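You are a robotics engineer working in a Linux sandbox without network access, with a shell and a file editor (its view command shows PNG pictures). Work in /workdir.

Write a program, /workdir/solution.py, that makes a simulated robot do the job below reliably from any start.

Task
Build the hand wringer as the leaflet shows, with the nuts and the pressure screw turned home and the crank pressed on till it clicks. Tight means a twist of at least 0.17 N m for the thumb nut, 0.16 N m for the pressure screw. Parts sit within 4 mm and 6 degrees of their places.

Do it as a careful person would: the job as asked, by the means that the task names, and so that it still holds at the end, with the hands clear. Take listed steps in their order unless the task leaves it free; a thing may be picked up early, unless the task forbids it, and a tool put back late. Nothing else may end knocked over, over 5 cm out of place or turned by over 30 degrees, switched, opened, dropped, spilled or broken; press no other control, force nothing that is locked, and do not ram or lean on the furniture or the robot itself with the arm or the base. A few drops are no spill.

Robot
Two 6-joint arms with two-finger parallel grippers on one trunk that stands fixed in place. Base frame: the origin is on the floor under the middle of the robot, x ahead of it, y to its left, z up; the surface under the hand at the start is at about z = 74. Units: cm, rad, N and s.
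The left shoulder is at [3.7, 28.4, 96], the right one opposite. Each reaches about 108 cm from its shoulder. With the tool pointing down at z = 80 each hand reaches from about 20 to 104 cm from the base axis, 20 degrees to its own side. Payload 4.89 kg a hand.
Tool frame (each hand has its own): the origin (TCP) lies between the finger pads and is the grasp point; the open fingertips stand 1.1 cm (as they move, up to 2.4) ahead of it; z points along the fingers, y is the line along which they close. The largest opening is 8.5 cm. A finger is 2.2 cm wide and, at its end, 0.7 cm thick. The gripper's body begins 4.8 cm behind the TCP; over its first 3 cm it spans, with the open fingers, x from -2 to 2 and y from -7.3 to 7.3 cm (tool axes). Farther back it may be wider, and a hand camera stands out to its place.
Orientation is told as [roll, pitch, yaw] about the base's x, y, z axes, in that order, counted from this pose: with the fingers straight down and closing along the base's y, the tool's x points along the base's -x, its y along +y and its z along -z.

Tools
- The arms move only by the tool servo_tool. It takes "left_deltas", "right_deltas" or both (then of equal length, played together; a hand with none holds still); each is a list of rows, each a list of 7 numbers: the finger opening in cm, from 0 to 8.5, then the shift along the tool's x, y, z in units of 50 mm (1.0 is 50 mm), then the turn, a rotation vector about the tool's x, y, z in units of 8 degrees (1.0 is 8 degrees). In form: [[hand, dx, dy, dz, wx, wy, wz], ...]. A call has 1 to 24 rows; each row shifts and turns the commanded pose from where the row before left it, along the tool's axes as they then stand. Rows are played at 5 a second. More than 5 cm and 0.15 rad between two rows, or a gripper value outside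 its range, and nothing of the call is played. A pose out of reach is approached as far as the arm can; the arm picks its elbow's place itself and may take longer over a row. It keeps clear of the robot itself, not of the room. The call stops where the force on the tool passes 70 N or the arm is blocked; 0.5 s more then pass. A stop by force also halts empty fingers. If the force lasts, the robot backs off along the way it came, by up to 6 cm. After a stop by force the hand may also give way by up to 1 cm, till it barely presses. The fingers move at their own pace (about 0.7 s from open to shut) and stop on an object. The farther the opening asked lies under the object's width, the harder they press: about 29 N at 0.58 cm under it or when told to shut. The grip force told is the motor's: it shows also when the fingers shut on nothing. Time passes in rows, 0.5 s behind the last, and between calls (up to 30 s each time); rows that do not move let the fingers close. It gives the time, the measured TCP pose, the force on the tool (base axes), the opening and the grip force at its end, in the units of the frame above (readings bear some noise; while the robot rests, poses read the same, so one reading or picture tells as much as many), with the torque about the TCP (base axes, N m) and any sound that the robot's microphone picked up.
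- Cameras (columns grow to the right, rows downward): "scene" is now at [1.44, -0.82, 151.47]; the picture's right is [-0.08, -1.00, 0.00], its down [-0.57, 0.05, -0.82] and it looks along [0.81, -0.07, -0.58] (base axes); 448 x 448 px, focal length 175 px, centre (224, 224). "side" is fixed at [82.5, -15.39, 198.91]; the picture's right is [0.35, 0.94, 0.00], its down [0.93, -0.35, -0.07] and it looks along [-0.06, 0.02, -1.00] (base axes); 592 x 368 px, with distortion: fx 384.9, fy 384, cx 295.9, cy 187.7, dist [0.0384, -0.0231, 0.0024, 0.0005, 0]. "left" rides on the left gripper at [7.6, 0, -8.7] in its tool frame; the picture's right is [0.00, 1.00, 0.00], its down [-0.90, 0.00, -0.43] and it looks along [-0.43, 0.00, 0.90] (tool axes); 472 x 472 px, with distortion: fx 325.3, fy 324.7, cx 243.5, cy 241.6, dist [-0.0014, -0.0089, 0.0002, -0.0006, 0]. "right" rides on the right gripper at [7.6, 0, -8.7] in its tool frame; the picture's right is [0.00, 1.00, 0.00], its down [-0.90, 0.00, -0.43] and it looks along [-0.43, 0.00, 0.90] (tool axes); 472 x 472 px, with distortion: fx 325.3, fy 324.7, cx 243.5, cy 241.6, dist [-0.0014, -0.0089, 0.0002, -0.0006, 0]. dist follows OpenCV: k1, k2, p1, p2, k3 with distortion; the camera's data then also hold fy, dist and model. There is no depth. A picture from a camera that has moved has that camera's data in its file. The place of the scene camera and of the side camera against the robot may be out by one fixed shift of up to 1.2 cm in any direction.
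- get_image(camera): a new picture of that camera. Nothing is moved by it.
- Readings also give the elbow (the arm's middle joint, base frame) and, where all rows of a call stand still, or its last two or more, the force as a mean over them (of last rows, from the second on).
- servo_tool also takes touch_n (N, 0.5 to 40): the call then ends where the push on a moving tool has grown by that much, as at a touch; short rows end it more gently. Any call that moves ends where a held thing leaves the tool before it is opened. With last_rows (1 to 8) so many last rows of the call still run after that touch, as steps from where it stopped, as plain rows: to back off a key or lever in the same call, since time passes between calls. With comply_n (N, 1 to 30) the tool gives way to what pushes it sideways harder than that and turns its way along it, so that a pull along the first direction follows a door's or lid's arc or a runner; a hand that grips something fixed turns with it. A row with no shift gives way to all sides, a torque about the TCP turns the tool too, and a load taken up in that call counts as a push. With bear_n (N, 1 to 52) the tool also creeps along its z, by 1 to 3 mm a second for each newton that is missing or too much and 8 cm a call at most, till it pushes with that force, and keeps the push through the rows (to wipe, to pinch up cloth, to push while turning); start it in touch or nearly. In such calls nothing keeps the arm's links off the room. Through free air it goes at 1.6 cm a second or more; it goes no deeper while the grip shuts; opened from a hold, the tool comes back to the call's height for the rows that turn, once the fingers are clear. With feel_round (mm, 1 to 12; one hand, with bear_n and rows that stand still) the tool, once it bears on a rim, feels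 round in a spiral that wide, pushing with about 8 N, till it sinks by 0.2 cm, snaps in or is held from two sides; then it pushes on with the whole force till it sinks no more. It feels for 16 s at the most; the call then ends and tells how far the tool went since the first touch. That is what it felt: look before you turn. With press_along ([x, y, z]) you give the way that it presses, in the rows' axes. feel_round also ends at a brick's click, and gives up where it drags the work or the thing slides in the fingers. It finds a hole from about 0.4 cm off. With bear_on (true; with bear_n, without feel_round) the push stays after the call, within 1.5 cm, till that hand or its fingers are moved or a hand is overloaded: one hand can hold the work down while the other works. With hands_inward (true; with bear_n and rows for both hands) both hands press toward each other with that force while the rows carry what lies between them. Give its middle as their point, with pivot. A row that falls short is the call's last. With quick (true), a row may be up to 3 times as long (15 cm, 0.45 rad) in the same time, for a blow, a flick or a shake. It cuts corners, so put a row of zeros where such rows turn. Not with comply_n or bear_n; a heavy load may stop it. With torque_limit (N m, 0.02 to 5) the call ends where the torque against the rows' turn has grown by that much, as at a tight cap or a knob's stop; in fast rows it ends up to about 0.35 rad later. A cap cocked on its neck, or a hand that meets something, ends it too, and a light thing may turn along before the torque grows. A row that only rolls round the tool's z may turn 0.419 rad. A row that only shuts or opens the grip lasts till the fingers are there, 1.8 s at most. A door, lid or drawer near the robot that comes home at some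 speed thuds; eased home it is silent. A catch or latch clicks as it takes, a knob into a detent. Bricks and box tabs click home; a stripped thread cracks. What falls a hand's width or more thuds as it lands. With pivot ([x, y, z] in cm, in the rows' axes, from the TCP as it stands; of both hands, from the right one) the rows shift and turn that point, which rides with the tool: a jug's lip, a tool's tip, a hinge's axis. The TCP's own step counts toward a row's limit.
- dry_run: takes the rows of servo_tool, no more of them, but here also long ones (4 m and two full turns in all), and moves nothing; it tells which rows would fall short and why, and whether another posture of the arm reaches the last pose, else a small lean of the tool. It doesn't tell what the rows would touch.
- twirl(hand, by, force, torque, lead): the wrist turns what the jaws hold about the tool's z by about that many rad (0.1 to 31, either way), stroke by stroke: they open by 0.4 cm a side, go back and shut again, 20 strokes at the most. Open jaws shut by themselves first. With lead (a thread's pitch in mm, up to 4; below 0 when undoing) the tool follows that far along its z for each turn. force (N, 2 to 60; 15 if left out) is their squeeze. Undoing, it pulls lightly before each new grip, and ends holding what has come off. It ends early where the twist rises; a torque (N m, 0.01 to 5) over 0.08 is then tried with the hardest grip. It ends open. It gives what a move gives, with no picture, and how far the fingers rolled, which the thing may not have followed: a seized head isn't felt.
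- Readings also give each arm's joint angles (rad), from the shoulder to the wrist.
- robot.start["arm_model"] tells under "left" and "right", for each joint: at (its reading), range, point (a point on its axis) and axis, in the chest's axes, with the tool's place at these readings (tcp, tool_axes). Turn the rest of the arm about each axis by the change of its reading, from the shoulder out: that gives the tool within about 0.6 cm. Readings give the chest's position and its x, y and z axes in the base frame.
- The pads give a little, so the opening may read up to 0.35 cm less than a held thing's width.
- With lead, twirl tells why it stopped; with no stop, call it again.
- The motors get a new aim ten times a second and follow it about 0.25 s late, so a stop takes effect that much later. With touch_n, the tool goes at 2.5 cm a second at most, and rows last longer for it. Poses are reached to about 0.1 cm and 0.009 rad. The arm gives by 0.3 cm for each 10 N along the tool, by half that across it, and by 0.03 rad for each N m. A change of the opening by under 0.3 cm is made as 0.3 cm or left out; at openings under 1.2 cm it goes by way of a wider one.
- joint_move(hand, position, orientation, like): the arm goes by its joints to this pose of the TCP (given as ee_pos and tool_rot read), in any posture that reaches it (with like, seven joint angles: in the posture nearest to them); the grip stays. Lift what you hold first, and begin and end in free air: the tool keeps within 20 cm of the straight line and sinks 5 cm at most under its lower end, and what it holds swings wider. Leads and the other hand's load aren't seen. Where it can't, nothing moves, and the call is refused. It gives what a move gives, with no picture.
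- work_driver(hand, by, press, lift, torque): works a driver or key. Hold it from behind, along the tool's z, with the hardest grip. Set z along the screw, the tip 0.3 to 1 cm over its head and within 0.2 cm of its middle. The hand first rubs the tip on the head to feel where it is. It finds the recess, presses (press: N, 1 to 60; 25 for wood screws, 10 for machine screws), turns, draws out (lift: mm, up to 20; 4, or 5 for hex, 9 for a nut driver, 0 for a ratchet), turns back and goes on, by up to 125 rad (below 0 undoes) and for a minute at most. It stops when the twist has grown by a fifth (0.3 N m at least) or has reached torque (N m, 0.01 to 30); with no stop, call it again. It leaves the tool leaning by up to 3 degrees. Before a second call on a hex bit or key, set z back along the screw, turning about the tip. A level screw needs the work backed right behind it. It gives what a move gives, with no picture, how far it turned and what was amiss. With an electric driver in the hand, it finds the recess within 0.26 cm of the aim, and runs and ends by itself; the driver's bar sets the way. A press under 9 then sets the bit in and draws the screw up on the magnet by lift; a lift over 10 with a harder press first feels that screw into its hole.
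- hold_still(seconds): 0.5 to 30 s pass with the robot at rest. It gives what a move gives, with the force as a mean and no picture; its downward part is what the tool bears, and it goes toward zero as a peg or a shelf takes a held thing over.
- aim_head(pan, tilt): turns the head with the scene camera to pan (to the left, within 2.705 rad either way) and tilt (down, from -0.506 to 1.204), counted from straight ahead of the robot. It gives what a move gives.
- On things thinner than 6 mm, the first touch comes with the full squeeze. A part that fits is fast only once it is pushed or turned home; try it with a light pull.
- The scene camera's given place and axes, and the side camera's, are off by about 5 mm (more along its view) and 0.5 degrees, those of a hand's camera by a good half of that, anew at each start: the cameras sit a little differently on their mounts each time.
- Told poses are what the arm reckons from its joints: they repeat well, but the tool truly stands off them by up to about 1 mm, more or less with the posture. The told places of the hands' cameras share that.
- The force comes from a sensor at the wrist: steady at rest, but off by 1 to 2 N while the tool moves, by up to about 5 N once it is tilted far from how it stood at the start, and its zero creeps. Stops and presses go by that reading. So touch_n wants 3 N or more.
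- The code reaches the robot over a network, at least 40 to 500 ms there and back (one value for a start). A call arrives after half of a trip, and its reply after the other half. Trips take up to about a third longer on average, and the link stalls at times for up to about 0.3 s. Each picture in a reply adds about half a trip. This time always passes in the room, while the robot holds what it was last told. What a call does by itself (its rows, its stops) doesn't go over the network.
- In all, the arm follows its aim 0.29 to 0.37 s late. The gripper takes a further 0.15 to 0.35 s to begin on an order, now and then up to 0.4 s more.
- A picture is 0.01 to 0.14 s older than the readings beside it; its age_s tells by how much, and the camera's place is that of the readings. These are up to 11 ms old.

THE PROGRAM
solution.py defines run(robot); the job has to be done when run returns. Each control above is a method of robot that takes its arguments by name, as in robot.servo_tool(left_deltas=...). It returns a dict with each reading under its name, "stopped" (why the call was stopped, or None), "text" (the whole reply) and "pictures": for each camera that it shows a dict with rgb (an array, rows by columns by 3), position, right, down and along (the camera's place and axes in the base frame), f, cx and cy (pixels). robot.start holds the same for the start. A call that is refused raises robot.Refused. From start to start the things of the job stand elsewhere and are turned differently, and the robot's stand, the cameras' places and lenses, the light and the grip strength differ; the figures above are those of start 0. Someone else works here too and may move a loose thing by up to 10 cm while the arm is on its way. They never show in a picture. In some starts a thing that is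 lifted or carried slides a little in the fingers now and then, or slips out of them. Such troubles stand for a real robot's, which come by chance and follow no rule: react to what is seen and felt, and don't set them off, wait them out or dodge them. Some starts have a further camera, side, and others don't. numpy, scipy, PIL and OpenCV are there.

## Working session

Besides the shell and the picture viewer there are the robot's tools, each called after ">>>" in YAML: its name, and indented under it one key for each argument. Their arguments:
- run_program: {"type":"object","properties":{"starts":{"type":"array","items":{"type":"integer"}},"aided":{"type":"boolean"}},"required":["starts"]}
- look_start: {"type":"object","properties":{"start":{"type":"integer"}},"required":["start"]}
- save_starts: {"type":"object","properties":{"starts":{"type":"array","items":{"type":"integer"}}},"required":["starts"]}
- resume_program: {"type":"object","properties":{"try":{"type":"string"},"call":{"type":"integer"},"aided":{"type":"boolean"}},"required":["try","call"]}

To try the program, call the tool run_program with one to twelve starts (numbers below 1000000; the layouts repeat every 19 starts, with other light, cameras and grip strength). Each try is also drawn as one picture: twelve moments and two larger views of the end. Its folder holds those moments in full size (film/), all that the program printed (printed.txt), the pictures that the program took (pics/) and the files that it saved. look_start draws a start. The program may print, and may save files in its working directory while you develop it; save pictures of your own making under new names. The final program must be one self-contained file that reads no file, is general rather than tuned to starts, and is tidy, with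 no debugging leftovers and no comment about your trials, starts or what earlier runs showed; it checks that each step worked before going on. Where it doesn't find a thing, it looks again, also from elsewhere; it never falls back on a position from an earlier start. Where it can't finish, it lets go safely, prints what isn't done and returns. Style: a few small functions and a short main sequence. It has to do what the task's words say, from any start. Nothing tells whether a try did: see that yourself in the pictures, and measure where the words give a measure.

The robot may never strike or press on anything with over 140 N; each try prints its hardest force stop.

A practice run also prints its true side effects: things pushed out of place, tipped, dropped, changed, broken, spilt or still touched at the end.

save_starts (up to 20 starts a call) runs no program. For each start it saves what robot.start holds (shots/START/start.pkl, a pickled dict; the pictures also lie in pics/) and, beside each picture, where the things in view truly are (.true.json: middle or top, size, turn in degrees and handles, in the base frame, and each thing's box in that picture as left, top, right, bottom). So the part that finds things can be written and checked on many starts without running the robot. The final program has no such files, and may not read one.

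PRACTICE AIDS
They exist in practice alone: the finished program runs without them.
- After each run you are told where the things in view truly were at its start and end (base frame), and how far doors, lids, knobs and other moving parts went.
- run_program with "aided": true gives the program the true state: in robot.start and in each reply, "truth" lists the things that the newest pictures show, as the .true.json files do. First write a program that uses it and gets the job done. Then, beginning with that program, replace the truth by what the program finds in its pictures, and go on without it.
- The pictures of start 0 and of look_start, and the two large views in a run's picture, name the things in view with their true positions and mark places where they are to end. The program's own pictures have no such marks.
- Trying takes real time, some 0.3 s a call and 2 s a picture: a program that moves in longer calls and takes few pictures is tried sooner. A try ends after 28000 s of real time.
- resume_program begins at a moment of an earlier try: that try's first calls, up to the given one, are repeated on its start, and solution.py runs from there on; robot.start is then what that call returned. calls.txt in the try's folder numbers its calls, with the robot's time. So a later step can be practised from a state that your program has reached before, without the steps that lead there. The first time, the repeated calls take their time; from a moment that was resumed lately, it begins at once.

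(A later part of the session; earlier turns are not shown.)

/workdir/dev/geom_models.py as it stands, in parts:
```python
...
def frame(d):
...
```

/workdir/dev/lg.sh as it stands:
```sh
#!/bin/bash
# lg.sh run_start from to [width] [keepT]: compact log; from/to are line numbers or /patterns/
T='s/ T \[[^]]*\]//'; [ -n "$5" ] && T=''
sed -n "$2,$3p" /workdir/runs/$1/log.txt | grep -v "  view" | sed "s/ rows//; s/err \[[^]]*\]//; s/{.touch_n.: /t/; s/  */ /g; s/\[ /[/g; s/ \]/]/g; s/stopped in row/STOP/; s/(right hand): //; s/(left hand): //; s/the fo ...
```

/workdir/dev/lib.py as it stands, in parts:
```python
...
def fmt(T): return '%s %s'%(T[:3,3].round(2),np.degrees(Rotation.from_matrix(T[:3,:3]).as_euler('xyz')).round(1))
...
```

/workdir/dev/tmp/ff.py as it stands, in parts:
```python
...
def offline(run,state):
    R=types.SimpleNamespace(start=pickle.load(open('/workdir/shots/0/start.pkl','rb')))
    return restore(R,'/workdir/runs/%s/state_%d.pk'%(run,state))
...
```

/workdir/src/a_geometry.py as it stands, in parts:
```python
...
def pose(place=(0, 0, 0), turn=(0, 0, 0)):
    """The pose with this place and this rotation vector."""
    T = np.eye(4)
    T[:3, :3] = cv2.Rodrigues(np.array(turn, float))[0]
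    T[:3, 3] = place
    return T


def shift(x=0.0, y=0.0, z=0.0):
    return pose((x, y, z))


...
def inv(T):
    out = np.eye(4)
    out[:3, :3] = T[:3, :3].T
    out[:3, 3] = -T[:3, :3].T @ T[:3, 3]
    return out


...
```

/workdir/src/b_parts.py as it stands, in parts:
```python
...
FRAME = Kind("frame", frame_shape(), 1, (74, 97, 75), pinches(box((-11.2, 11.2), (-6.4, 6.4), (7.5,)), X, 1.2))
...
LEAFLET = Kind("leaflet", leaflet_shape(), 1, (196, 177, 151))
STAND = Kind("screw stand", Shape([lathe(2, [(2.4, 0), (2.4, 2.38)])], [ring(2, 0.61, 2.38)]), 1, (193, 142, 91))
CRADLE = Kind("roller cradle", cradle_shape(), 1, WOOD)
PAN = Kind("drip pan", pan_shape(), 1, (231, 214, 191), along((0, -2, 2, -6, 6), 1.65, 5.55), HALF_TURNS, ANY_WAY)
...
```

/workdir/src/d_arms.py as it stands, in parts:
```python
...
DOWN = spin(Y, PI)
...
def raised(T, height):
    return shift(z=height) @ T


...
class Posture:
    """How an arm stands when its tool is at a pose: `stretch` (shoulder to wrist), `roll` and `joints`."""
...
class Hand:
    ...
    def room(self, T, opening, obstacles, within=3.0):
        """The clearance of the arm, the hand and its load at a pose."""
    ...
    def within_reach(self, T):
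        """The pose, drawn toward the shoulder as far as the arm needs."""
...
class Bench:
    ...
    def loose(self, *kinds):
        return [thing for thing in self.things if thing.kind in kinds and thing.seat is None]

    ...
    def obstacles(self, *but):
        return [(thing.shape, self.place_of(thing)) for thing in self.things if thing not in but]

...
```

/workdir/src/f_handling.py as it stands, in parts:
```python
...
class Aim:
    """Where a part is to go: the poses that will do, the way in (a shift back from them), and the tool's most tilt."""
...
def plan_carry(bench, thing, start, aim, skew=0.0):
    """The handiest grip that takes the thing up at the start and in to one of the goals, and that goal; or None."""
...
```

```bash
cd /workdir; cat src/g_frame.py src/h_steps.py; sed -n 1,60p dev/tmp/ff.py; cat dev/lib.py
```

```text
# ---------------------------------------------------------------- bringing the frame within easy reach

NUT_SEATS = [shift(11.2 * x, 2.45 * y, 20.4) for x, y in ((1, 1), (-1, -1), (-1, 1), (1, -1))]


def tipped_board(side, tilt):
    """The pose of a feed board on its pins while it is still tipped up about its outer edge."""
    return shift(0, 8.15 * side, 8.3) @ spin(X, -side * tilt) @ shift(y=-2.1 * side)


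def handy(bench, F, fixtures, margin):
    """Whether the hands can do the steps that reach farthest with the frame at this pose."""
    places = [raised(seat, 5) for seat in NUT_SEATS] + [shift(z=27)]
    places += [shift(0, 2 * side, 4.5) @ tipped_board(side, 0.28) for side in (1, -1)]
    return clearance([(WORK_ROOM, F)], fixtures) > margin - 0.5 and all(
        any(Posture(hand.side, T).stretch < 78.7 - margin and hand.can_pass([T], 5.0, fixtures, 1 + margin)
            for hand in bench.hands for T in (F @ place @ turn @ DOWN for turn in HALF_TURNS)) for place in places)


def plan_move(bench):
    """The nearest handy pose of the frame, the room needed to get there, and the parts that lie in that room."""
    start, parts, best = bench.frame.pose, bench.loose(*PARTS), None
    fixtures = [(thing.shape, thing.pose) for thing in bench.loose(LEAFLET, CRADLE, STAND)]
    spare = [min(1.0, clearance([(FRAME.shape, start)], [fixture]) - 0.2) for fixture in fixtures]
    for move in sorted(itertools.product(np.arange(0, -26, -2), np.arange(-10, 11, 2)), key=np.linalg.norm):
        F, length = shift(*move) @ start, np.linalg.norm(move)
        if (best is None or length < best[0]) and handy(bench, F, fixtures, min(length, 1.2)):
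            swept = [(FRAME.shape, T) for T in line(start, F, 1.5)]
            if all(clearance(swept, [fixture], 1.0) >= need for fixture, need in zip(fixtures, spare)):
                blocking = [part for part in parts if length and (clearance(swept, [(part.shape, part.pose)]) < 1.0
                                                                  or clearance(swept[-1:], [(part.shape, part.pose)]) < 2.0)]
                if best is None or length + 5 * len(blocking) < best[0]:
                    best = length + 5 * len(blocking), F, swept + [(WORK_ROOM, F)], blocking
    if best is None:
        raise Trouble("there is no place on the table where the frame is within reach")
    return best[1:]


def frame_grips(bench, F):
    """For each hand a grip on one of the frame's two nearest brackets that also serves at the pose F."""
    start, found = bench.frame.pose, {}
    nearest = sorted(FRAME.pinches, key=lambda pinch: apply(start, pinch[0])[0])[:2]
    built = [(FRAME.shape, np.eye(4))] + [(thing.shape, thing.seat) for thing in bench.things if thing.seat is not None]
    others = [(thing.shape, thing.pose) for thing in bench.loose(LEAFLET, CRADLE, STAND, *PARTS)]
    for hand, pinch in zip(bench.hands, sorted(nearest, key=lambda pinch: -apply(start, pinch[0])[1])):
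        options = [Grip(hand, start, pinch, flip, lean) for flip in (1, -1) for lean in LEANS]
        options = [grip for grip in options if all(
            hand.can_pass([raised(T @ grip.tool, height) for height in (0, 2, 5)], grip.wide,
                          others + [(shape, T @ seat) for shape, seat in built], 0.2)
            for T in (start, F))]
        found[hand] = sorted(options, key=lambda grip: abs(grip.lean) + sum(strain(hand, T @ grip.tool) for T in (start, F)))
    for pair in itertools.product(*found.values()):
        bodies = [[(hand_shape(grip.wide), start @ grip.tool)] for grip in pair]
        if clearance(*bodies) > 2 and all(grip.hand.can_pass([start @ grip.tool], grip.wide, body, 1)
                                          for grip, body in zip(pair, bodies[::-1])):
            return pair
    raise Trouble("the two hands can't get hold of the frame")


def wheel_frame(bench, F):
    """Lifts the frame's near side a little with both hands, draws it to the pose F and lets it down."""
    frame, pair = bench.frame, frame_grips(bench, F)
    for grip in pair:
        grip.hand.travel(raised(frame.pose @ grip.tool, 5), grip.wide, alone=grip is pair[0])
    takes = [sight_frame(bench, grip.hand.look()) @ grip.tool for grip in pair]
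    try:
        for grip, take in zip(pair, takes):
            close_on(grip.hand, take, grip, frame)
        near = (pair[0].pinch[0] + pair[1].pinch[0]) * (0.5, 0.5, 0)
        edge = -np.sign(near) * (13.0, 6.5, 0)
        tipped = pose(edge, unit(np.cross(near, Z)) * 0.8 / np.linalg.norm(near - edge)) @ shift(*-edge)
        stops = [frame.pose, frame.pose @ tipped, F @ tipped, F]
        holds = {grip.hand: inv(frame.pose) @ grip.hand.aim for grip in pair}
        for A, B in zip(stops, stops[1:]):
            if bench.play({hand: [T @ hold for T in line(A, B, 0.4)] for hand, hold in holds.items()}):
                raise Trouble("the frame met something on its way", frame)
            frame.pose = B
    finally:
        for grip in pair:
            grip.hand.grip(grip.wide)
        bench.play({hand: [raised(hand.aim, height) for height in (1, 2, 3, 4, 5)] for hand in bench.hands})


def place_frame(bench):
    """Sees to it that the frame stands where the hands can do all steps, moving parts out of its way first."""
    for _ in range(len(PARTS)):
        F, room, blocking = plan_move(bench)
        note("frame plan", fmt(bench.frame.pose), "->", fmt(F), [t.kind.name for t in blocking])  # dev
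        if gap(F, bench.frame.pose)[0] < 1:
            return
        for part in blocking:
            if not move_aside(bench, part, None, part.pose[:2, 3], room):
                raise Trouble(f"no hand can get the {part.kind.name} out of the frame's way", part)
        wheel_frame(bench, F)
        find_frame(bench)
    raise Trouble("the frame doesn't stay where it is put")


# ---------------------------------------------------------------- the steps of the leaflet

SLOT_MOUTH, SCREW_START, NUT_START = 18.58, 20.2, 21.0
SCREW_PITCH, TIGHT = 0.4, 0.25
SEATED = 0.1, 0.1, 0.25, 0.02, 0.02, 0.02
STANDING = 0.15, 0.15, 0.25, 0.05, 0.05, 0.2


def line_up(bench, hand, seat, back):
    """Holds the part off its seat by a shift, looks at both, and gives the tool's pose that seats it."""
    hand.travel(shift(*back) @ bench.frame.pose @ seat @ inv(hand.hold))
    view = hand.look()
    if not sight_held(hand, view):
        raise Trouble(f"the {hand.held.kind.name} sits askew in the fingers")
    return sight_frame(bench, view) @ seat @ inv(hand.hold)


def bring(bench, kind, seats, entry, slack=0.3, hover=1.5 * Z, **limits):
    """Fetches a part and lowers it onto one of the seats. Gives the hand, which still holds it, and that seat."""
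    goals = [bench.frame.pose @ seat @ turn for seat in seats for turn in kind.alike]
    back = inv(bench.frame.pose)
    hand, goal = fetch(bench, kind, Aim(goals, entry * Z, **limits))
    for aside, force in (0, 10), (0, 20), (0.2, 10), (-0.2, 10), (0.35, 20), (-0.35, 20):
        target = line_up(bench, hand, back @ goal, entry * Z + hover)
        target = shift(*aside * unit(np.cross(target[:3, 1], Z))) @ target
        hand.move(raised(target, entry), 1.0)
        hand.move(raised(target, 0.6), 0.3, touch_n=4) or hand.move(raised(target, -0.3), 0.12, touch_n=4)
        left = short_of(hand, target, -Z)
        if left > slack:
            left = press(hand, target, -Z, force, lambda left, *_: left < slack / 2)
            hand.move(hand.pose)
        note("brought", kind.name, aside, round(left, 2))  # dev
        if left < slack:
            return hand, back @ goal
        hand.move(raised(target, entry), 1.0)
    raise Trouble(f"the {kind.name} doesn't go in")


def confirm(bench, hand, thing):
    """Looks whether a part sits on its seat, in doubt from two more sides. If not, it counts as loose again."""
    views = [hand.look()]
    truth(bench, thing)  # dev
    for _ in range(2):
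        views = views or close_views(bench, bench.place_of(thing)[:3, 3])
        sight_frame(bench, *views)
        fit = sight(bench, thing, views, SEATED)
        if fit.score > 0.25 and np.linalg.norm(fit.step[:3]) < 0.45 and np.linalg.norm(fit.step[3:5]) < 0.09:
            return
        views = None
    thing.pose, thing.seat = fit.pose, None
    raise Trouble(f"the {thing.kind.name} doesn't sit right", thing)


def fit_part(bench, kind, seat, entry):
    """Lowers a part onto its seat from `entry` above it."""
    if not bench.part_at(kind, seat):
        hand, seat = bring(bench, kind, [seat], entry, offset=4)
        let_go(hand, (entry + 1) * Z, seat)
        confirm(bench, hand, bench.part_at(kind, seat))


def start_bearing(bench, kind, seat):
    """Sets a bearing into its slot, as far as it slides freely while the hand has room."""
    hand, mouth = bring(bench, kind, [raised(seat, SLOT_MOUTH - seat[2, 3])], 2.2, 0.35)
    others, fingers, top = bench.obstacles(hand.held), hand_shape(hand.width + 0.8), hand.pose[2, 3]
    way = list(itertools.takewhile(lambda T: clearance([(fingers, T)], others) > 0.05,
                                   line(hand.aim, raised(hand.aim, seat[2, 3] - SLOT_MOUTH), 0.2)))
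    if way and not bench.reply["stopped"]:
        hand.play(way, touch_n=4)
    sunk = top - hand.pose[2, 3]
    note("bearing sank", round(sunk, 2), len(way))  # dev
    let_go(hand, (sunk + 3) * Z, raised(mouth, -sunk))


def poke(point, yaw, lean, opening):
    """The pose of a leaning tool whose lowest fingertip edge is at the point."""
    return pose(point, yaw * Z) @ spin(Y, lean) @ DOWN @ shift(1.1 * np.sign(lean), 0, -fingertip(opening))


def plan_poke(bench, thing, seat, opening, lowest):
    """How the fingertips can push a bearing deepest, though not below the height `lowest` in the frame.

    Gives the hand, the tool's pose in the frame's axes with the bearing on its seat, and the heights above that
    pose between which the hand has room.
    """
    others, options = bench.obstacles(thing), []
    for hand, yaw, lean in itertools.product(bench.hands, (PI / 2, -PI / 2), (0, 1.0, -1.0, 1.12, -1.12)):
        top = thing.shape.high[2] - (0.6 if lean and thing.kind is not TOP else 0.0)
        tool = seat @ poke((0, -0.2 * np.sign(yaw * lean), top), yaw, lean, opening)
        heights = np.linspace(SLOT_MOUTH + 2.7 - seat[2, 3], max(0, lowest - top - seat[2, 3]), 40)
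        way = (raised(bench.frame.pose @ tool, height) for height in heights)
        way = list(itertools.takewhile(lambda T: hand.can_pass([T], opening, others, 0.1), way))
        if way:
            cost = 0.3 * abs(lean) + strain(hand, way[0]) + strain(hand, way[-1]) + 0.01 * gap(hand.aim, way[0])[0]
            low = heights[len(way) - 1] + 0.3 * (len(way) < len(heights))
            options.append((3 * low + cost, hand, tool, heights[0], low))
    if not options:
        raise Trouble(f"no hand can get at the {thing.kind.name}")
    return min(options, key=lambda option: option[0])[1:]


def push_bearing(bench, thing, seat, wide, opening, lowest=0.0):
    """Comes down on a bearing with the fingers `wide`, sets them to the opening and pushes it as deep as they can."""
    hand, tool, high, low = plan_poke(bench, thing, seat, wide, lowest)
    now = thing.seat[2, 3] - seat[2, 3]
    if low and now < low + 0.5:
        return
    note("poke", hand.name, opening, fmt(tool), round(now, 1), round(low, 1))  # dev
    hand.travel(raised(bench.frame.pose @ tool, high), wide)
    target = sight_frame(bench, hand.look()) @ tool
    hand.move(raised(target, now + 0.7), 0.5, touch_n=5)
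    hand.grip(opening)
    left = press(hand, raised(target, low), -Z, 52, lambda *state: bottomed(*state) or (low and state[0] < 0.15))
    thing.seat = raised(seat, low + left * (left > 0.4))
    hand.move(raised(hand.pose, 1), 1.0)
    hand.grip(wide)
    sight(bench, thing, [hand.look()], SEATED)  # dev
    truth(bench, thing)  # dev
    hand.move(raised(target, high), 1.5)
    if abs(left) > 0.4:
        raise Trouble(f"the {thing.kind.name} doesn't come to rest where it should")


def fit_bearing(bench, kind, seat):
    """Starts a bearing in its slot and pushes it down: first on its middle, then with a post between the fingers."""
    if not bench.part_at(kind, seat):
        start_bearing(bench, kind, seat)
    thing = bench.part_at(kind, seat)
    push_bearing(bench, thing, seat, 1.3, 1.3)
    push_bearing(bench, thing, seat, 2.3, 2.3, 17.0)
    push_bearing(bench, thing, seat, 2.7, 2.17)
    if thing.seat[2, 3] > seat[2, 3] + 0.1:
        raise Trouble(f"no hand can push the {kind.name} home")


def twirl_nut(bench, hand, by):
    """Turns the nut between the fingers by up to that angle. Gives how far it went, and whether it got tight."""
    axis, rolled = hand.aim, 0.0
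    while rolled < abs(by) - 1:
        bench.reply = bench.robot.twirl(hand=hand.name, by=float(np.sign(by) * min(31, abs(by) - rolled)),
                                        lead=float(np.sign(by)), torque=TIGHT)
        more, stopped = abs(bench.reply["fingers rolled"]), bench.reply["stopped"]
        hand.aim, hand.opening, rolled = hand.pose, float(hand.reading("opening")), rolled + more
        note("twirl", stopped, round(rolled, 1), bench.reply["time_s"], (hand.pose[:3, 3] - axis[:3, 3]).round(2), bench.reply.get("heard"))  # dev
        if stopped or more < 0.5:
            return rolled, "twist" in str(stopped)
        hand.move(pose((*axis[:2, 3], hand.aim[2, 3]), (yaw_of(hand.aim) - yaw_of(axis)) * Z) @ pose(turn=turn_of(axis)))
    return rolled, False


def fit_nut(bench, seat):
    """Sets a thumb nut on its stud and turns it till it is tight."""
    if bench.part_at(NUT, seat):
        return
    hand, start = bring(bench, NUT, [raised(seat, NUT_START - seat[2, 3])], 2.2, 0.35, tilt=0.1)
    nut, hand.held = hand.held, None
    rolled, tight = twirl_nut(bench, hand, 70)
    if not tight or rolled < 25:
        twirl_nut(bench, hand, -rolled - 2)
        hand.held = nut
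        hand.gripped = hand.grip(NUT.pinches[0][2] - 1.0)
        hand.move(raised(hand.aim, 3), 0.5)
        raise Trouble("the thumb nut didn't run home")
    nut.seat = raised(start, seat[2, 3] - NUT_START)
    hand.move(raised(hand.aim, 3), 1.0)
    confirm(bench, hand, nut)


def over_bar(bench, hand, screw):
    """The tool's pose that takes the standing screw by the ends of its bar, with the wrist rolled well back."""
    T = bench.place_of(screw) @ pose(5.21 * Z, PI / 2 * Z) @ DOWN @ shift(z=0.6 - fingertip(5.2))
    roll = Posture(hand.side, T).roll
    return T @ spin(Z, wrap(roll + 0.35, PI) - 0.35 - roll)


def wind(hand, angle, step, **options):
    """Rolls the tool clockwise by the angle and follows the screw's thread."""
    angles = np.linspace(0, angle, 2 + int(angle / step))[1:]
    return hand.play([hand.aim @ pose(SCREW_PITCH * a / (2 * PI) * Z, a * Z) for a in angles], **options)


def screw_stroke(bench, hand, screw, slowly):
    """Gives the screw up to half a turn. Tells whether it is tight."""
    take = over_bar(bench, hand, screw)
    back = Posture(hand.side, take).roll - Posture(hand.side, hand.aim).roll
    hand.play([hand.aim @ spin(Z, angle) for angle in np.linspace(0, back, 2 + int(abs(back) / 0.4))[1:]])
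    hand.move(take, 0.5, touch_n=6)
    idle, first, tight = hand.reading("torque")[2], Posture(hand.side, hand.aim).roll, False
    if abs(hand.grip(4.0) - 5.2) > 0.4:
        hand.grip(6.6)
        raise Trouble("the fingers missed the bar of the pressure screw")
    if wind(hand, 1.3 - first, 0.05 if slowly else 0.13, torque_limit=0.1):
        for _ in range(15):
            wind(hand, 0.025, 0.01)
            tight = hand.reading("torque")[2] - idle > TIGHT
            if tight:
                break
    turned = Posture(hand.side, hand.pose).roll - first
    screw.seat = screw.seat @ pose(-SCREW_PITCH * turned / (2 * PI) * Z, -turned * Z)
    hand.grip(6.5)
    return tight


def fit_screw(bench, seat):
    """Stands the pressure screw in the bridge's hole and turns it home by its bar."""
    if not bench.part_at(SCREW, seat):
        hand, start = bring(bench, SCREW, [raised(seat, SCREW_START - seat[2, 3])], 2.0, 0.15)
        let_go(hand, -4 * hand.aim[:3, 2], raised(start, -0.25))
    screw = bench.part_at(SCREW, seat)
    hand = min(bench.hands, key=lambda hand: strain(hand, raised(over_bar(bench, hand, screw), 3)))
    hand.travel(raised(over_bar(bench, hand, screw), 3), 6.6)
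    view = hand.look()
    sight_frame(bench, view)
    fit = sight(bench, screw, [view], STANDING)
    if fit.score < 0.2:
        screw.pose, screw.seat = bench.place_of(screw), None
        raise Trouble("the pressure screw doesn't stand in its hole", screw)
    screw.seat = pose(screw.seat[:3, 3], yaw_of(inv(bench.frame.pose) @ fit.pose) * Z)
    tight = any(screw_stroke(bench, hand, screw, screw.seat[2, 3] < seat[2, 3] + 0.6) for _ in range(14))
    hand.move(raised(hand.aim, 3), 1.0)
    note("screw", tight, fmt(screw.seat))  # dev
    screw.seat[2, 3] = seat[2, 3]
    if not tight:
        raise Trouble("the pressure screw doesn't get tight")
    confirm(bench, hand, screw)


def fit_board(bench, side):
    """Hooks a feed board over its pins, tipped so that the hand clears the rollers, and lets it down."""
    seat = shift(0, 6.2 * side, 8.25)
    if not bench.part_at(BOARD, seat):
        hand, _ = bring(bench, BOARD, [tipped_board(side, tilt) for tilt in (0.24, 0.28, 0.32)], 1.8, 0.35,
                        hover=2 * side * bench.frame.pose[:3, 1] + 1.2 * Z, offset=4)
        let_go(hand, -4 * hand.aim[:3, 2], seat)
        confirm(bench, hand, bench.part_at(BOARD, seat))


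def press_crank(bench, hand, seat):
    """Pushes the held crank onto the shaft. Tells whether it clicked."""
    out = bench.frame.pose[:3, 0]
    for aside in np.array([(0, 0), (0, 0), (0.2, 0), (-0.2, 0), (0, 0.2), (0, -0.2)]):
        target = line_up(bench, hand, shift(0, *aside) @ seat, 3 * out)
        hand.move(shift(*2.4 * out) @ target, 1.0)
        hand.move(shift(*0.6 * out) @ target, 0.15, touch_n=4)
        if press(hand, target, -out, 14, lambda left, *_: left < 1.0) < 1.0:
            press(hand, target, -out, 50, lambda *_: "snap" in str(bench.reply.get("heard")))
        clicked = "snap" in str(bench.reply.get("heard"))
        hand.move(hand.pose)
        if clicked:
            return True
        hand.move(shift(*3 * out) @ target, 0.4, touch_n=15)
    return False


def fit_crank(bench, seat):
    """Presses the crank onto the long shaft till it clicks."""
    if not bench.part_at(CRANK, seat):
        F = bench.frame.pose
        hand, goal = fetch(bench, CRANK, Aim([F @ seat @ turn for turn in CRANK.alike], 3 * F[:3, 0], offset=1))
        if not press_crank(bench, hand, inv(F) @ goal):
            raise Trouble("the crank doesn't click onto the shaft")
        note("crank released at", fmt(inv(bench.frame.pose) @ hand.held.pose))  # dev
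        let_go(hand, -5 * hand.aim[:3, 2], seat)


def hang_crank(bench):
    """Takes the crank's handle between the fingers for a moment, so that it comes to hang straight down."""
    crank = next(thing for thing in bench.things if thing.kind is CRANK)
    T, obstacles = bench.place_of(crank), bench.obstacles()
    options = [Grip(hand, T, CRANK_HANDLE, flip, lean) for hand in bench.hands for flip in (1, -1) for lean in LEANS]
    options = [grip for grip in options if grip.hand.can_pass([raised(T @ grip.tool, h) for h in (0, 4, 8)], 7, obstacles, 0.3)]
    if not options:
        raise Trouble("no hand can get at the crank's handle")
    grip = min(options, key=lambda grip: abs(grip.lean) + strain(grip.hand, T @ grip.tool))
    hand, grip.wide = grip.hand, 7.0
    hand.travel(raised(T @ grip.tool, 8), grip.wide)
    view = hand.look()
    Fit2 = Fit([(view, crank.shape)], T, T, (0.1, 0.1, 0.1, 0.15, 0.02, 0.02), bench.obstacles(crank)); note("crank hangs", Fit2.step.round(2), Fit2.score)  # dev
    close_on(hand, sight_frame(bench, view) @ crank.seat @ grip.tool, grip, crank)
    hand.grip(4.0)
    hand.move(raised(hand.aim, 8), 1.5)
    Fit2 = Fit([(hand.look(), crank.shape)], T, T, (0.1, 0.1, 0.1, 0.15, 0.02, 0.02), bench.obstacles(crank)); note("crank hangs", Fit2.step.round(2), Fit2.score)  # dev
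exec(open('/workdir/dev/lib.py').read())
import types
def offline(run,state):
    R=types.SimpleNamespace(start=pickle.load(open('/workdir/shots/0/start.pkl','rb')))
    return restore(R,'/workdir/runs/%s/state_%d.pk'%(run,state))
if __name__=='__main__':
  b=offline('029_start10',12)
  for ns in (187,188),(189,190):
    views=[load_view('/workdir/runs/029_start10/views/%03d.pk'%n,b) for n in ns]
    T=b.frame.pose
    for sp in [0.6, 0.6, 0.03, 0.001, 0.001, 0.03],STEADY:
        for vs in views,views[:1],views[1:]:
            f=Fit([(v,FRAME.shape) for v in vs],T,T,sp,b.obstacles(b.frame),5);print(round(f.score,2),round(f.evidence),f.step.round(3))
"loads src/*.py into this namespace + dev helpers"
import glob,json,sys,pickle,time,os
sys.path.insert(0,'/workdir/dev')
for _f in sorted(glob.glob(os.environ.get('SRC','/workdir/src')+'/*.py')): exec(compile(open(_f).read(),_f,'exec'))
from mont import mont
def load(path):
    path=path.replace('.png','')
    d=json.load(open(path+'.json')); d['rgb']=cv2.imread(path+'.png')[:,:,::-1].copy(); return d
def told(p):
    T=shift(*p['position']);T[:3,:3]=Rotation.from_matrix(np.array([p[k] for k in ('right','down','along')]).T).as_matrix();return T
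def draw(view,items,s=4,pad=14,others=(),size=600,crop=True):
    "items: [(shape,T)]"
    uvs=[view.project(apply(T,sh.points[[k for k in view.edges(sh,T,others) if sh.length[k]>0]])).reshape(-1,2) for sh,T in items]
    uv=np.vstack(uvs) if uvs else np.zeros((0,2))
    H,W=view.rgb.shape[:2]
    lo,hi=(np.maximum(uv.min(0)-pad,0).astype(int),np.minimum(uv.max(0)+pad,(W-1,H-1)).astype(int)) if crop and len(uv) else (np.zeros(2,int),np.array((W,H)))
    s=min(s,size/max(hi-lo))
    im=cv2.resize(view.rgb[lo[1]:hi[1],lo[0]:hi[0],::-1].astype(np.uint8),None,fx=s,fy=s,interpolation=cv2.INTER_CUBIC)
    for uv,c in zip(uvs,[(255,0,255),(255,255,0),(0,0,255),(0,255,0),(255,0,0)]*9):
        for p in (uv-lo+.5)*s-.5: cv2.circle(im,tuple(np.round(p*8).astype(int)),5,c,-1,cv2.LINE_AA,3)
    return cv2.rotate(im,cv2.ROTATE_180)
def at(x,y,z,deg): return pose((x,y,z),(0,0,np.radians(deg)))
def fmt(T): return '%s %s'%(T[:3,3].round(2),np.degrees(Rotation.from_matrix(T[:3,:3]).as_euler('xyz')).round(1))
LOG=None
def note(*a):
    global LOG
    if LOG is None: LOG=open('log.txt' if 'runs' in os.getcwd() else os.devnull,'a')
    print(*a,file=LOG,flush=True)
def log(hand,n,options):
    r=hand.bench.reply;e=hand.pose[:3,3]-hand.aim[:3,3]
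    note('  %6.1f %s %d rows %s at %s err %s F %s T %s open %.2f/%.2f grip %.0f %s %s'%(r['time_s'],hand.name[0],n,options or '',hand.pose[:3,3].round(2),e.round(2),hand.reading('wrist_force'),hand.reading('torque'),hand.reading('opening'),hand.opening,hand.reading('grasp_force'),(r['stopped'] or '')[:75],
       {k:v for k,v in r.items() if k not in ('text','pictures','truth','stopped','time_s','arm_model') and not k.startswith(('left_','right_','chest','head','left j','right j'))} or ''))
VIEWS=[0]
def log_view(hand,view):
    VIEWS[0]+=1;view.number=VIEWS[0]
    os.makedirs('views',exist_ok=True)
    pickle.dump(dict(rgb=view.rgb.astype(np.uint8),f=view.focal[0],fy=view.focal[1],cx=view.middle[0],cy=view.middle[1],dist=view.dist,pose=view.pose,tool=view.tool,opening=view.opening,hand=hand.name,mount=hand.mount),open('views/%03d.pk'%view.number,'wb'))
    note('  view',view.number,hand.name,'tool-vs-reading',(inv(hand.pose)@view.tool)[:3,3].round(3),turn_of(inv(hand.pose)@view.tool).round(4))
def load_view(path,bench=None):
    d=pickle.load(open(path,'rb'));v=View(d,d['pose'],[(hand_shape(round(d['opening'],1),False),d['tool'])]);v.tool,v.opening,v.hand,v.number=d['tool'],d['opening'],d['hand'],int(path[-6:-3])
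    if bench: v.hand=bench.hands[d['hand']=='right']
    return v
def show(name,view,items,**kw):
    os.makedirs('over',exist_ok=True);cv2.imwrite('over/%03d_%s.jpg'%(view.number,name),draw(view,items,**kw))
def ortho(view,T,xs,ys,ppc=60,grid=True):
    "rectify plane z=0 of T; grid every cm"
    x=np.arange(xs[0],xs[1],1/ppc);y=np.arange(ys[1],ys[0],-1/ppc)
    P=np.stack([*np.meshgrid(x,y),np.zeros((len(y),len(x)))],-1)
    im=cv2.remap(view.rgb,view.project(apply(T,P)).astype(np.float32),None,cv2.INTER_CUBIC).clip(0,255).astype(np.uint8)[:,:,::-1].copy()
    if grid:
        for a in np.arange(np.ceil(xs[0]*2)/2,xs[1],.5):
            for b in np.arange(np.ceil(ys[0]*2)/2,ys[1],.5):
                cv2.circle(im,(int(round((a-xs[0])*ppc)),int(round((ys[1]-b)*ppc))),2 if a%1==0 and b%1==0 else 1,(0,0,255) if a==0 or b==0 else (255,255,0),-1)
    return im

def truth(bench,thing=None):
    "dev: true place of a seated thing in the true frame's axes"
    if 'truth' not in bench.robot.start: return
    seen=bench.reply.get('truth') or []
    note('TRUTH',[(o['name'],o['centre'],o['yaw'],o['tilt']) for o in seen if thing is None or o['name'] in (thing.kind.name,'wringer frame')])
def save(bench,tag):
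    d=dict(things=[(t.kind.name,t.pose,t.seat) for t in bench.things],mounts=[h.mount for h in bench.hands],told=[h.told_mount for h in bench.hands],gains=[h.gain for h in bench.hands],rim=bench.rim,
           hands=[(h.aim,h.opening) for h in bench.hands],time=bench.reply['time_s'],views=VIEWS[0])
    if 'runs' in os.getcwd(): pickle.dump(d,open('state_%s.pk'%tag,'wb'))
    note('=== saved',tag,'time',bench.reply['time_s'])
def restore(robot,path):
    d=pickle.load(open(path,'rb'));K={k.name:k for k in globals().values() if isinstance(k,Kind)}
    robot.start.setdefault('pictures',{})
    for h in ('left','right'):
        if h not in robot.start['pictures']: robot.start['pictures'][h]=robot.get_image(camera=h)['pictures'][h]
    b=Bench(robot)
    for n,T,s in d['things']:
        b.things.append(Thing(K[n],T));b.things[-1].seat=s
    b.frame=b.loose(FRAME)[0];b.rim=d['rim']
    for h,g in zip(b.hands,d.get('gains',(1,1))): h.gain=g
    for h,m,t,(aim,o) in zip(b.hands,d['mounts'],d['told'],d['hands']):
        h.mount,h.told_mount,h.opening=m,t,o
    return b
```

```bash
cd /workdir; cat > dev/tmp/r48.py <<'E'
exec(open('/workdir/dev/tmp/ff.py').read().split("if __name__")[0])
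b=offline('034_start48',3)
print(fmt(b.frame.pose))
for t in b.things:
    if t.kind in (LEAFLET,CRADLE,STAND,PAN,FRAME): print(t.kind.name,fmt(t.pose))
pan=b.loose(PAN)[0]
F=b.frame.pose
aim=Aim([F@shift(z=1.55)@t for t in PAN.alike],3*Z,offset=4)
grip,goal=plan_carry(b,pan,pan.pose,aim)
h=grip.hand;print(h.name,fmt(goal@grip.tool))
for o in b.hands: 
    o.aim=pose((42, 58 * o.side, b.table + 36), 0.3 * o.side * Z) @ DOWN
for z in range(0,30,3):
    T=raised(goal@grip.tool,z);p=Posture(h.side,T);W=h.within_reach(T)
    h.held,h.hold=pan,inv(grip.tool)
    print(z,round(p.stretch,1),p.sound,round(h.room(T,5.6,b.obstacles(pan)),2),fmt(W),round(h.room(W,5.6,b.obstacles(pan)),2))
E
python3 dev/tmp/r48.py; dev/lg.sh 034_start41 1 '$' 200 | grep -n -B12 -A12 TROUBLE | cut -c1-200 | head -80
```

```text
[88.83 -5.81 73.99] [  0.2  -0.1 -90.2]
leaflet [111.45  22.16  74.01] [ -0.   -0.  -96.7]
frame [88.83 -5.81 73.99] [  0.2  -0.1 -90.2]
drip pan [ 69.83 -37.71  73.9 ] [ 0.00e+00 -1.00e-01  1.76e+02]
screw stand [ 92.45 -38.27  73.95] [ -0.   -0.  -54.8]
roller cradle [79.82 16.39 74.  ] [0.  0.  0.2]
right [88.81 -7.8  78.41] [179.8   0.2  89.8]
0 78.8 True 0.1 [88.81 -7.8  78.41] [179.8   0.2  89.8] 0.1
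3 79.1 True 1.5 [88.81 -7.8  81.41] [179.8   0.2  89.8] 1.5
6 79.5 True 1.61 [88.81 -7.8  84.41] [179.8   0.2  89.8] 1.61
9 80.0 True 1.6 [87.88 -8.18 87.41] [179.8   0.2  89.8] 1.22
12 80.7 False 1.57 [87.88 -8.18 90.41] [179.8   0.2  89.8] 1.22
15 81.4 False 1.64 [86.96 -8.56 93.41] [179.8   0.2  89.8] 0.87
18 82.3 False 1.83 [86.03 -8.94 96.41] [179.8   0.2  89.8] 0.78
21 83.2 False 2.36 [85.11 -9.33 99.41] [179.8   0.2  89.8] 0.96
24 84.3 False 3.0 [ 84.18  -9.71 102.41] [179.8   0.2  89.8] 3.0
27 85.4 False 3.0 [ 82.34 -10.47 105.41] [179.8   0.2  89.8] 3.0
921-sight pressure screw [-0.049 -0.033 0.008 0.009 -0.006 -0.006] 0.69 54 [73.62 -18.24 92.47] [-0.2 -0.5 92.2] ends 0.63 22
922-=== saved 21 time 2040.8
923-===== 21 feed board cpu 68
924-carry feed board right 0.2 [0. 0. 0.95] [80.48 -17.78 85.34] [-163.5 -11. 92.8]
925- 2046.9 r 24 at [73.06 -55.59 91.97] F [0.6 -1.5 0.3] open 5.75/5.80 grip 0 
926- 2048.2 r 3 at [73. -55.59 88.76] F [0.1 -1.6 0.] open 5.75/5.80 grip 0 
927-sight feed board [0.015 0.035 -0.028 -0. -0. -0.] 0.85 141 [72.78 -55.56 73.96] [-0. 0. 180.] ends 0.77 30
928- 2054.1 r 19 t6} at [73.14 -55.59 79.63] F [0.1 -1.5 -0.4] open 5.75/5.80 grip 0 
929-sight feed board [-0.038 0.019 -0.011 0. -0. 0.] 0.84 170 [72.75 -55.54 73.95] [-0. 0. 180.] ends 0.55 13
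930- 2057.4 r 7 t6} at [73. -55.51 76.45] F [-0.6 -1.1 -0.1] open 5.75/5.80 grip 0 
931- 2059.4 r 3 at [73. -55.51 76.46] F [-0.3 -1. -0.2] open 4.39/3.40 grip 41 
932- 2060.9 r 4 at [72.97 -55.47 80.45] F [-0.1 -1.7 -1.8] open 4.39/3.40 grip 41 
933:TROUBLE the right hand finds no clear way 2060.9
934- 2066.8 r 2 at [74.93 -56.13 80.5] F [-0.6 -1.4 -1.8] open 4.39/3.40 grip 41 
935-held feed board ([-0.05, 0.02, 0.01, -0.0, -0.0, -0.0], (0.71)) ([-0.05, 0.02, 0.01, -0.0, -0.0, -0.0], (0.71)) 
936- 2069.8 r 5 t5} at [74.83 -56.05 78.07] F [-0.4 -1.3 -0.5] open 4.39/3.40 grip 41 
937- 2072.6 r 9 t4} at [74.84 -56.05 76.46] F [-0.5 -1. -0.1] open 4.39/3.40 grip 41 STOP 9 touch
938- 2074.4 r 3 at [74.83 -56.05 76.43] F [0.3 -0.6 -0.5] open 5.20/5.19 grip 0 
939- 2077.1 r 4 t10} at [74.78 -56.04 81.42] F [-0.8 -2.1 -0.6] open 5.20/5.19 grip 0 
940- 2082.7 r 24 at [67.59 -6.12 107.17] F [-0.8 -2. 0.6] open 8.53/8.50 grip 0 
941- 2083.7 r 1 at [67.59 -6.11 107.16] F [-1. -1.9 0.8] open 8.53/8.50 grip 0 
942- 2087.1 r 7 at [70.41 -25.41 107.47] F [-0.6 -1.9 0.3] open 8.53/8.50 grip 0 
943-frame 0.54 [73.62 -18.24 74.03] [-0.2 -0. -84.]
944-carry feed board right 0.2 [0. 0. 0.95] [80.47 -17.8 85.33] [-163.5 -11. 92.7]
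945- 2092.1 r 13 at [74.93 -56.14 88.81] F [-0.4 -1. -0.2] open 5.81/5.80 grip 0 
946-sight feed board [0.011 0.024 -0.048 -0. 0. -0.004] 0.84 141 [74.64 -56.07 73.95] [0. -0. 179.7] ends 0.74 30
947- 2097.9 r 19 t6} at [74.94 -56.1 79.51] F [-0.6 -1.7 -0.3] open 5.81/5.80 grip 0 
948-sight feed board [-0.042 -0.021 -0.018 0. -0.001 -0.] 0.84 169 [74.6 -56.09 73.93] [0. 0. 179.7] ends 0.59 13
949- 2101.3 r 7 t6} at [74.95 -56.11 76.44] F [-0.4 -1.9 -0.7] open 5.81/5.80 grip 0 
950- 2103.0 r 3 at [74.95 -56.1 76.44] F [-0.9 -1.4 1.6] open 4.39/3.40 grip 39 
951- 2104.6 r 4 at [74.91 -56.11 80.4] F [-0.2 -1.3 -1.6] open 4.39/3.40 grip 40 
952:TROUBLE the right hand finds no clear way 2104.6
953- 2111.7 r 9 at [66.84 -59.85 80.57] F [0.1 -1.4 -1.3] open 4.39/3.40 grip 39 
954-held feed board ([-0.05, -0.02, 0.02, 0.0, -0.01, 0.0], (0.67)) ([-0.05, -0.01, 0.02, 0.0, -0.01, 0.0], (0.67)) 
955- 2114.7 r 5 t5} at [66.88 -59.86 77.99] F [-0.1 -1.2 -0.3] open 4.39/3.40 grip 40 
956- 2117.4 r 9 t4} at [66.84 -59.87 76.46] F [-0.6 -0.2 0.4] open 4.39/3.40 grip 39 STOP 9 touch
957- 2119.5 r 3 at [66.84 -59.86 76.46] F [-0.1 -1.5 0.3] open 5.20/5.19 grip 0 
958- 2122.3 r 4 t10} at [66.82 -59.87 81.46] F [0.1 -1.2 -1.] open 5.20/5.19 grip 0 
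959- 2127.9 r 24 at [65.57 -8.86 106.37] F [-0.5 -0.8 1.] open 8.53/8.50 grip 0 
960- 2129.1 r 2 at [65.44 -5.48 106.34] F [-0.3 -1.3 0.6] open 8.53/8.50 grip 0 
961- 2132.4 r 7 at [69.19 -23.96 107.06] F [-1.1 -0.5 -0.1] open 8.53/8.50 grip 0 
962-frame 0.52 [73.62 -18.25 74.04] [-0.2 -0. -84.]
963-carry feed board right 0.2 [0. 0. 0.95] [80.48 -17.81 85.34] [-163.5 -11. 92.8]
964- 2137.5 r 13 at [66.85 -59.84 88.72] F [-0.1 -0.8 -0.3] open 5.81/5.80 grip 0 
```

```bash
cd /workdir; dev/lg.sh 034_start39 1 '$' 220 | grep -n -m2 -B14 -A6 TROUBLE | cut -c1-220; echo; dev/lg.sh 034_start40 '/inject/' '$' 200 | grep -v "^ *[0-9.]* [lr] " | head -60
```

```text
741-twirl None 18.7 1581.3 [0.11 0.03 -0.25] None
742- 1582.5 l 1 at [70.71 13.61 97.45] F [0.5 0.3 -0.3] open 3.81/3.81 grip 0 
743-twirl None 34.4 1646.3 [0.11 -0.03 -0.46] None
744- 1647.5 l 1 at [70.67 13.63 97.23] F [0.1 -0.1 -0.2] open 3.81/3.81 grip 0 
745-twirl the twist at the wrist rose to the torque asked for 37.9 1683.2 [0.05 0. -0.57] None
746- 1684.8 l 3 at [70.76 13.65 100.15] F [-0.3 0. -0.4] open 3.71/3.71 grip 0 
747-TRUTH [('wringer frame', [68.6, 2.4, 84.9], -88.0, 0), ('thumb nut', [70.8, 13.6, 95.1], -109.0, 0)]
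748-sight frame [0.009 0.012 -0.028 0. 0. 0.] 0.54 331 [68.56 2.4 74.01] [-0.1 0. -88.3] ends 0.51 236
749-sight thumb nut [-0.099 0.04 0.164 -0.014 -0.014 -0.] 0.6 37 [70.62 13.69 94.58] [0.7 -0.8 -88.4] ends 0.63 25
750-=== saved 19 time 1686.1
751-===== inject
752- 1691.5 l 17 at [42.08 58.08 110.02] F [0.3 -0.3 -0.3] open 3.71/3.71 grip 0 
753- 1697.3 r 24 at [40.01 19.25 86.23] F [0.8 -0.7 2.5] open 3.71/3.84 grip 0 {'right hand out of reach, approached as far as the arm can': 'row 24 (row 24: the arm would meet the other arm; short by 0.4 cm and 0.0 rad)
754- 1698.5 r 4 at [40.11 19.23 86.32] F [0.6 -0.6 2.3] open 3.71/3.84 grip 0 {'right hand out of reach, approached as far as the arm can': 'row 1 (row 1: the arm would meet the other arm; short by 3.4 cm and 0.035 rad)'
755:TROUBLE the right hand was held up on its way (None) 1698.5
756- 1704.3 r 24 at [42.06 -52.02 108.2] F [-0.5 0.5 1.] open 3.71/3.84 grip 0 
757- 1705.8 r 3 at [42.25 -58.04 109.98] F [0. 1.2 0.5] open 3.71/3.84 grip 0 
758- 1710.2 l 17 at [62.55 8.68 107.21] F [0.9 0.2 0.5] open 8.47/8.50 grip 0 
759- 1716.5 l 17 at [41.95 58. 110.08] F [0. 0. -0.2] open 8.47/8.50 grip 0 
760- 1721.1 r 18 at [63.01 -3.74 107.47] F [0.9 0. 1.7] open 8.50/8.50 grip 0 
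761-frame 0.46 [68.58 2.31 74.01] [-0.1 0. -88.4]
762- 1727.9 r 20 at [42.44 25.25 86.49] F [0.7 -0.3 2.3] open 3.92/3.84 grip 0 {'right hand out of reach, approached as far as the arm can': 'row 17 (row 17: the arm would meet the other arm; short by 0.8 cm and 0.017 ra
763:TROUBLE the right hand was held up on its way (None) 1727.9
764- 1733.7 r 24 at [41.87 -54.81 109.02] F [0. 0.7 0.4] open 3.92/3.84 grip 0 
765- 1735.1 r 2 at [41.74 -58.06 109.94] F [-0.2 0.5 0.5] open 3.92/3.84 grip 0 
766- 1739.5 l 17 at [62.67 8.57 107.13] F [1. 0.3 0.3] open 8.47/8.50 grip 0 
767- 1745.7 l 17 at [42.02 58.04 110.24] F [0.1 -0.3 -0.6] open 8.50/8.50 grip 0 
768- 1750.3 r 18 at [62.75 -4. 107.54] F [1. 0.3 1.9] open 8.50/8.50 grip 0 
769-frame 0.46 [68.6 2.34 74.] [-0.1 0. -88.4]

===== inject
handover drip pan right (array([2. , 0. , 1.65]), array([0., 1., 0.]), 5.55) 0 (array([-2. , 0. , 1.65]), array([0., 1., 0.]), 5.55) 0 [56. 20. 96.] [2.6 83.5 -141.8]
sight drip pan [-0.119 0.086 -0.062 0. -0. -0.002] 0.75 198 [94.79 -47.11 73.85] [0. -0. 94.5] ends 0.58 50
sight drip pan [0.016 -0.135 -0.03 0.001 0. -0.001] 0.66 282 [94.81 -47.24 73.82] [0. -0.1 94.4] ends 0.53 90
held drip pan ([0.05, -0.08, -0.0, 0.01, -0.01, -0.0], (0.42)) ([-0.01, 0.05, 0.45, 0.01, -0.01, -0.0], (0.42)) 
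sight drip pan [0.221 0.17 0.118 -0.004 0.009 0.002] 0.65 152 [56.52 20.25 95.89] [6.1 83.3 -139.1] ends 0.47 57
held drip pan ([0.08, 0.02, 0.24, -0.0, 0.0, 0.0], (0.57)) ([0.08, 0.02, 0.24, -0.01, 0.0, 0.0], (0.57)) 
TEST laid 2 drip pan [54.63 38.11 75.8] [180. 0. 0.] [54.6 38.1 74.9] truth [([54.7, 38.1, 74.9], 0.0, 180)]
search [56. 37.] unclear: []
guesses drip pan [((0.6), '[54.53 37.94 76.39] [164.3 0.2 179.9]'), ((0.28), '[53.97 34.73 76.45] [8.780e+01 1.000e-01 -1.799e+02]'), ((0.27), '[60.48 21.83 77.36] [80.8 2.4 -1.6]'), ((0.25), '[58.54 
hollow -0.06
close look False 0.56 270 [54.57 38.07 75.83] [-1.764e+02 -1.000e-01 -0.000e+00] like 1.0 True [(0.56, 270, [0.0, -0.1, -1.0]), (0.43, 420, [-0.0, 0.0, 1.0]), (0.43, 420, [-0.0, 0.0, 1.0]), (0.43, 421
found drip pan [54.57 38.07 75.83] [-1.764e+02 -1.000e-01 -0.000e+00]
TEST refound [54.57 38.07 75.83] [-1.764e+02 -1.000e-01 -0.000e+00]
===== 3 drip pan cpu 67
handover drip pan right (array([-2. , 0. , 1.65]), array([0., 1., 0.]), 5.55) -0.6 (array([0. , 0. , 1.65]), array([0., 1., 0.]), 5.55) 0.4 [56. 20. 96.] [-96.6 -4.9 -6.9]
sight drip pan [-0.235 -0.013 0.073 -0. 0.001 0.001] 0.54 93 [54.33 38.05 75.9] [-1.764e+02 -1.000e-01 0.000e+00] ends 0.25 16
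sight drip pan [-0.072 0.08 0.002 -0. 0. -0.001] 0.29 139 [54.26 38.13 75.9] [-1.764e+02 -1.000e-01 -0.000e+00] ends 0.17 72
held drip pan ([0.03, 0.02, 0.28, 0.0, 0.0, 0.01], (0.25)) ([-0.33, 0.02, 0.55, 0.02, 0.0, -0.02], (0.28)) 
sight drip pan [0.218 -0.165 0.271 -0.037 -0.001 -0.013] 0.47 269 [56.44 20.04 96.23] [-98.8 -4.6 -7.6] ends 0.59 64
held drip pan ([-0.01, -0.01, -0.0, 0.0, -0.01, 0.0], (0.55)) ([-0.02, 0.01, -0.01, 0.02, -0.01, 0.01], (0.56)) 
carry drip pan left 0 [0. 0. 1.65] [70.79 -18.64 78.35] [-180. -0. 91.6]
sight drip pan [0.053 -0.022 -0.071 0. 0.002 -0.] 0.68 219 [54.69 38.09 73.93] [0. 0.1 -0.] ends 0.67 54
sight drip pan [0.056 0.012 -0.043 -0. 0.001 -0.] 0.73 290 [54.74 38.1 73.89] [0. 0.2 -0.] ends 0.74 74
TROUBLE the left hand finds no clear way 422.2
held drip pan ([0.0, 0.0, -0.04, -0.0, -0.0, -0.0], (0.54)) ([0.0, 0.0, -0.04, -0.0, -0.0, -0.0], (0.54)) 
frame 0.45 [70.67 -18.71 73.91] [-0.1 -0. -88.4]
carry drip pan left 0 [0. 0. 1.65] [70.67 -18.71 78.32] [-179.9 0. 91.6]
sight drip pan [-0.05 -0.047 -0.066 0. 0.002 0.] 0.64 220 [54.58 38.06 73.93] [0. 0.1 -0.] ends 0.63 54
sight drip pan [0.016 0.154 0. -0. 0. -0.002] 0.01 291 [54.6 38.22 73.93] [0. 0.1 -0.1] ends 0.0 74
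TROUBLE the drip pan isn't where it was 468.5
search [55. 37.] unclear: []
guesses drip pan [((0.64), '[59.64 41.29 76.44] [1.6e+02 2.0e-01 1.0e-01]'), ((0.38), '[55.35 41.28 76.46] [159.9 0.2 0.2]')]
hollow 0.24
close look True 0.72 422 [59.65 40.84 73.96] [-0. 0. 0.2] like 0.95 True [(0.66, 271, [-0.0, 0.1, -1.0]), (0.73, 421, [0.0, 0.0, 1.0]), (0.66, 271, [-0.0, 0.1, -1.0]), (0.73, 421, [0.0, 0.0, 1.0]), (0
found drip pan [59.65 40.84 73.96] [-0. 0. 0.2]
carry drip pan left 0 [0. 0. 1.65] [70.67 -18.71 78.32] [-1.799e+02 1.000e-01 9.160e+01]
sight drip pan [0.054 -0.001 -0.069 0. 0.002 -0.001] 0.79 219 [59.7 40.84 73.89] [-0. 0.1 0.1] ends 0.82 54
sight drip pan [0.025 -0.001 -0.015 0. 0. -0.] 0.71 291 [59.73 40.84 73.87] [-0. 0.2 0.1] ends 0.65 74
TROUBLE the left hand finds no clear way 533.3
held drip pan ([-0.01, 0.06, -0.04, -0.0, -0.0, -0.0], (0.57)) ([-0.01, 0.06, -0.04, -0.0, -0.0, -0.0], (0.56)) 
frame 0.46 [70.68 -18.69 73.9] [-0.1 -0. -88.4]
carry drip pan left 0 [0. 0. 1.65] [70.69 -18.68 78.31] [-179.9 0. 91.6]
sight drip pan [-0.047 0.063 -0.1 -0. 0.002 0.004] 0.78 219 [54.59 41.17 73.9] [-0. 0.1 0.4] ends 0.81 54
sight drip pan [0.041 -0.003 0.016 0. 0. -0.] 0.72 290 [54.63 41.17 73.92] [-0. 0.1 0.3] ends 0.72 74
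TROUBLE the left hand finds no clear way 586.3
held drip pan ([0.0, 0.02, -0.01, 0.0, -0.0, -0.0], (0.55)) ([0.0, 0.02, -0.01, 0.0, -0.0, -0.0], (0.55)) 
frame 0.46 [70.65 -18.71 73.9] [-0.2 -0. -88.4]
carry drip pan left 0 [0. 0. 1.65] [70.67 -18.7 78.3] [-179.8 0. 91.6]
sight drip pan [-0.076 -0.018 -0.109 -0. 0.003 0.002] 0.77 219 [54.56 41.09 73.89] [-0. 0.1 0.5] ends 0.77 54
sight drip pan [0.002 -0.004 -0.02 0. 0.001 0.] 0.73 292 [54.56 41.09 73.87] [0. 0.2 0.5] ends 0.76 74
TROUBLE the left hand finds no clear way 638.5
held drip pan ([-0.03, 0.0, -0.06, -0.0, -0.0, -0.0], (0.56)) ([-0.03, 0.0, -0.06, -0.0, -0.0, -0.0], (0.56)) 
frame 0.46 [70.66 -18.71 73.88] [-0.2 -0.1 -88.4]
carry drip pan left 0 [0. 0. 1.65] [70.67 -18.71 78.29] [-1.798e+02 1.000e-01 9.160e+01]
sight drip pan [0.035 -0.022 -0.085 0. 0.003 0.001] 0.7 218 [54.67 41.09 73.91] [0. 0.2 0.5] ends 0.72 54
sight drip pan [0.038 -0.007 -0.031 0. 0.001 0.001] 0.71 291 [54.71 41.08 73.88] [0. 0.2 0.5] ends 0.66 74
TROUBLE the left hand finds no clear way 691.2
held drip pan ([-0.02, 0.02, -0.03, 0.0, -0.0, -0.0], (0.55)) ([-0.0, 0.02, -0.03, 0.0, -0.0, -0.0], (0.54)) 
frame 0.46 [70.67 -18.71 73.89] [-0.2 -0.1 -88.4]
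```

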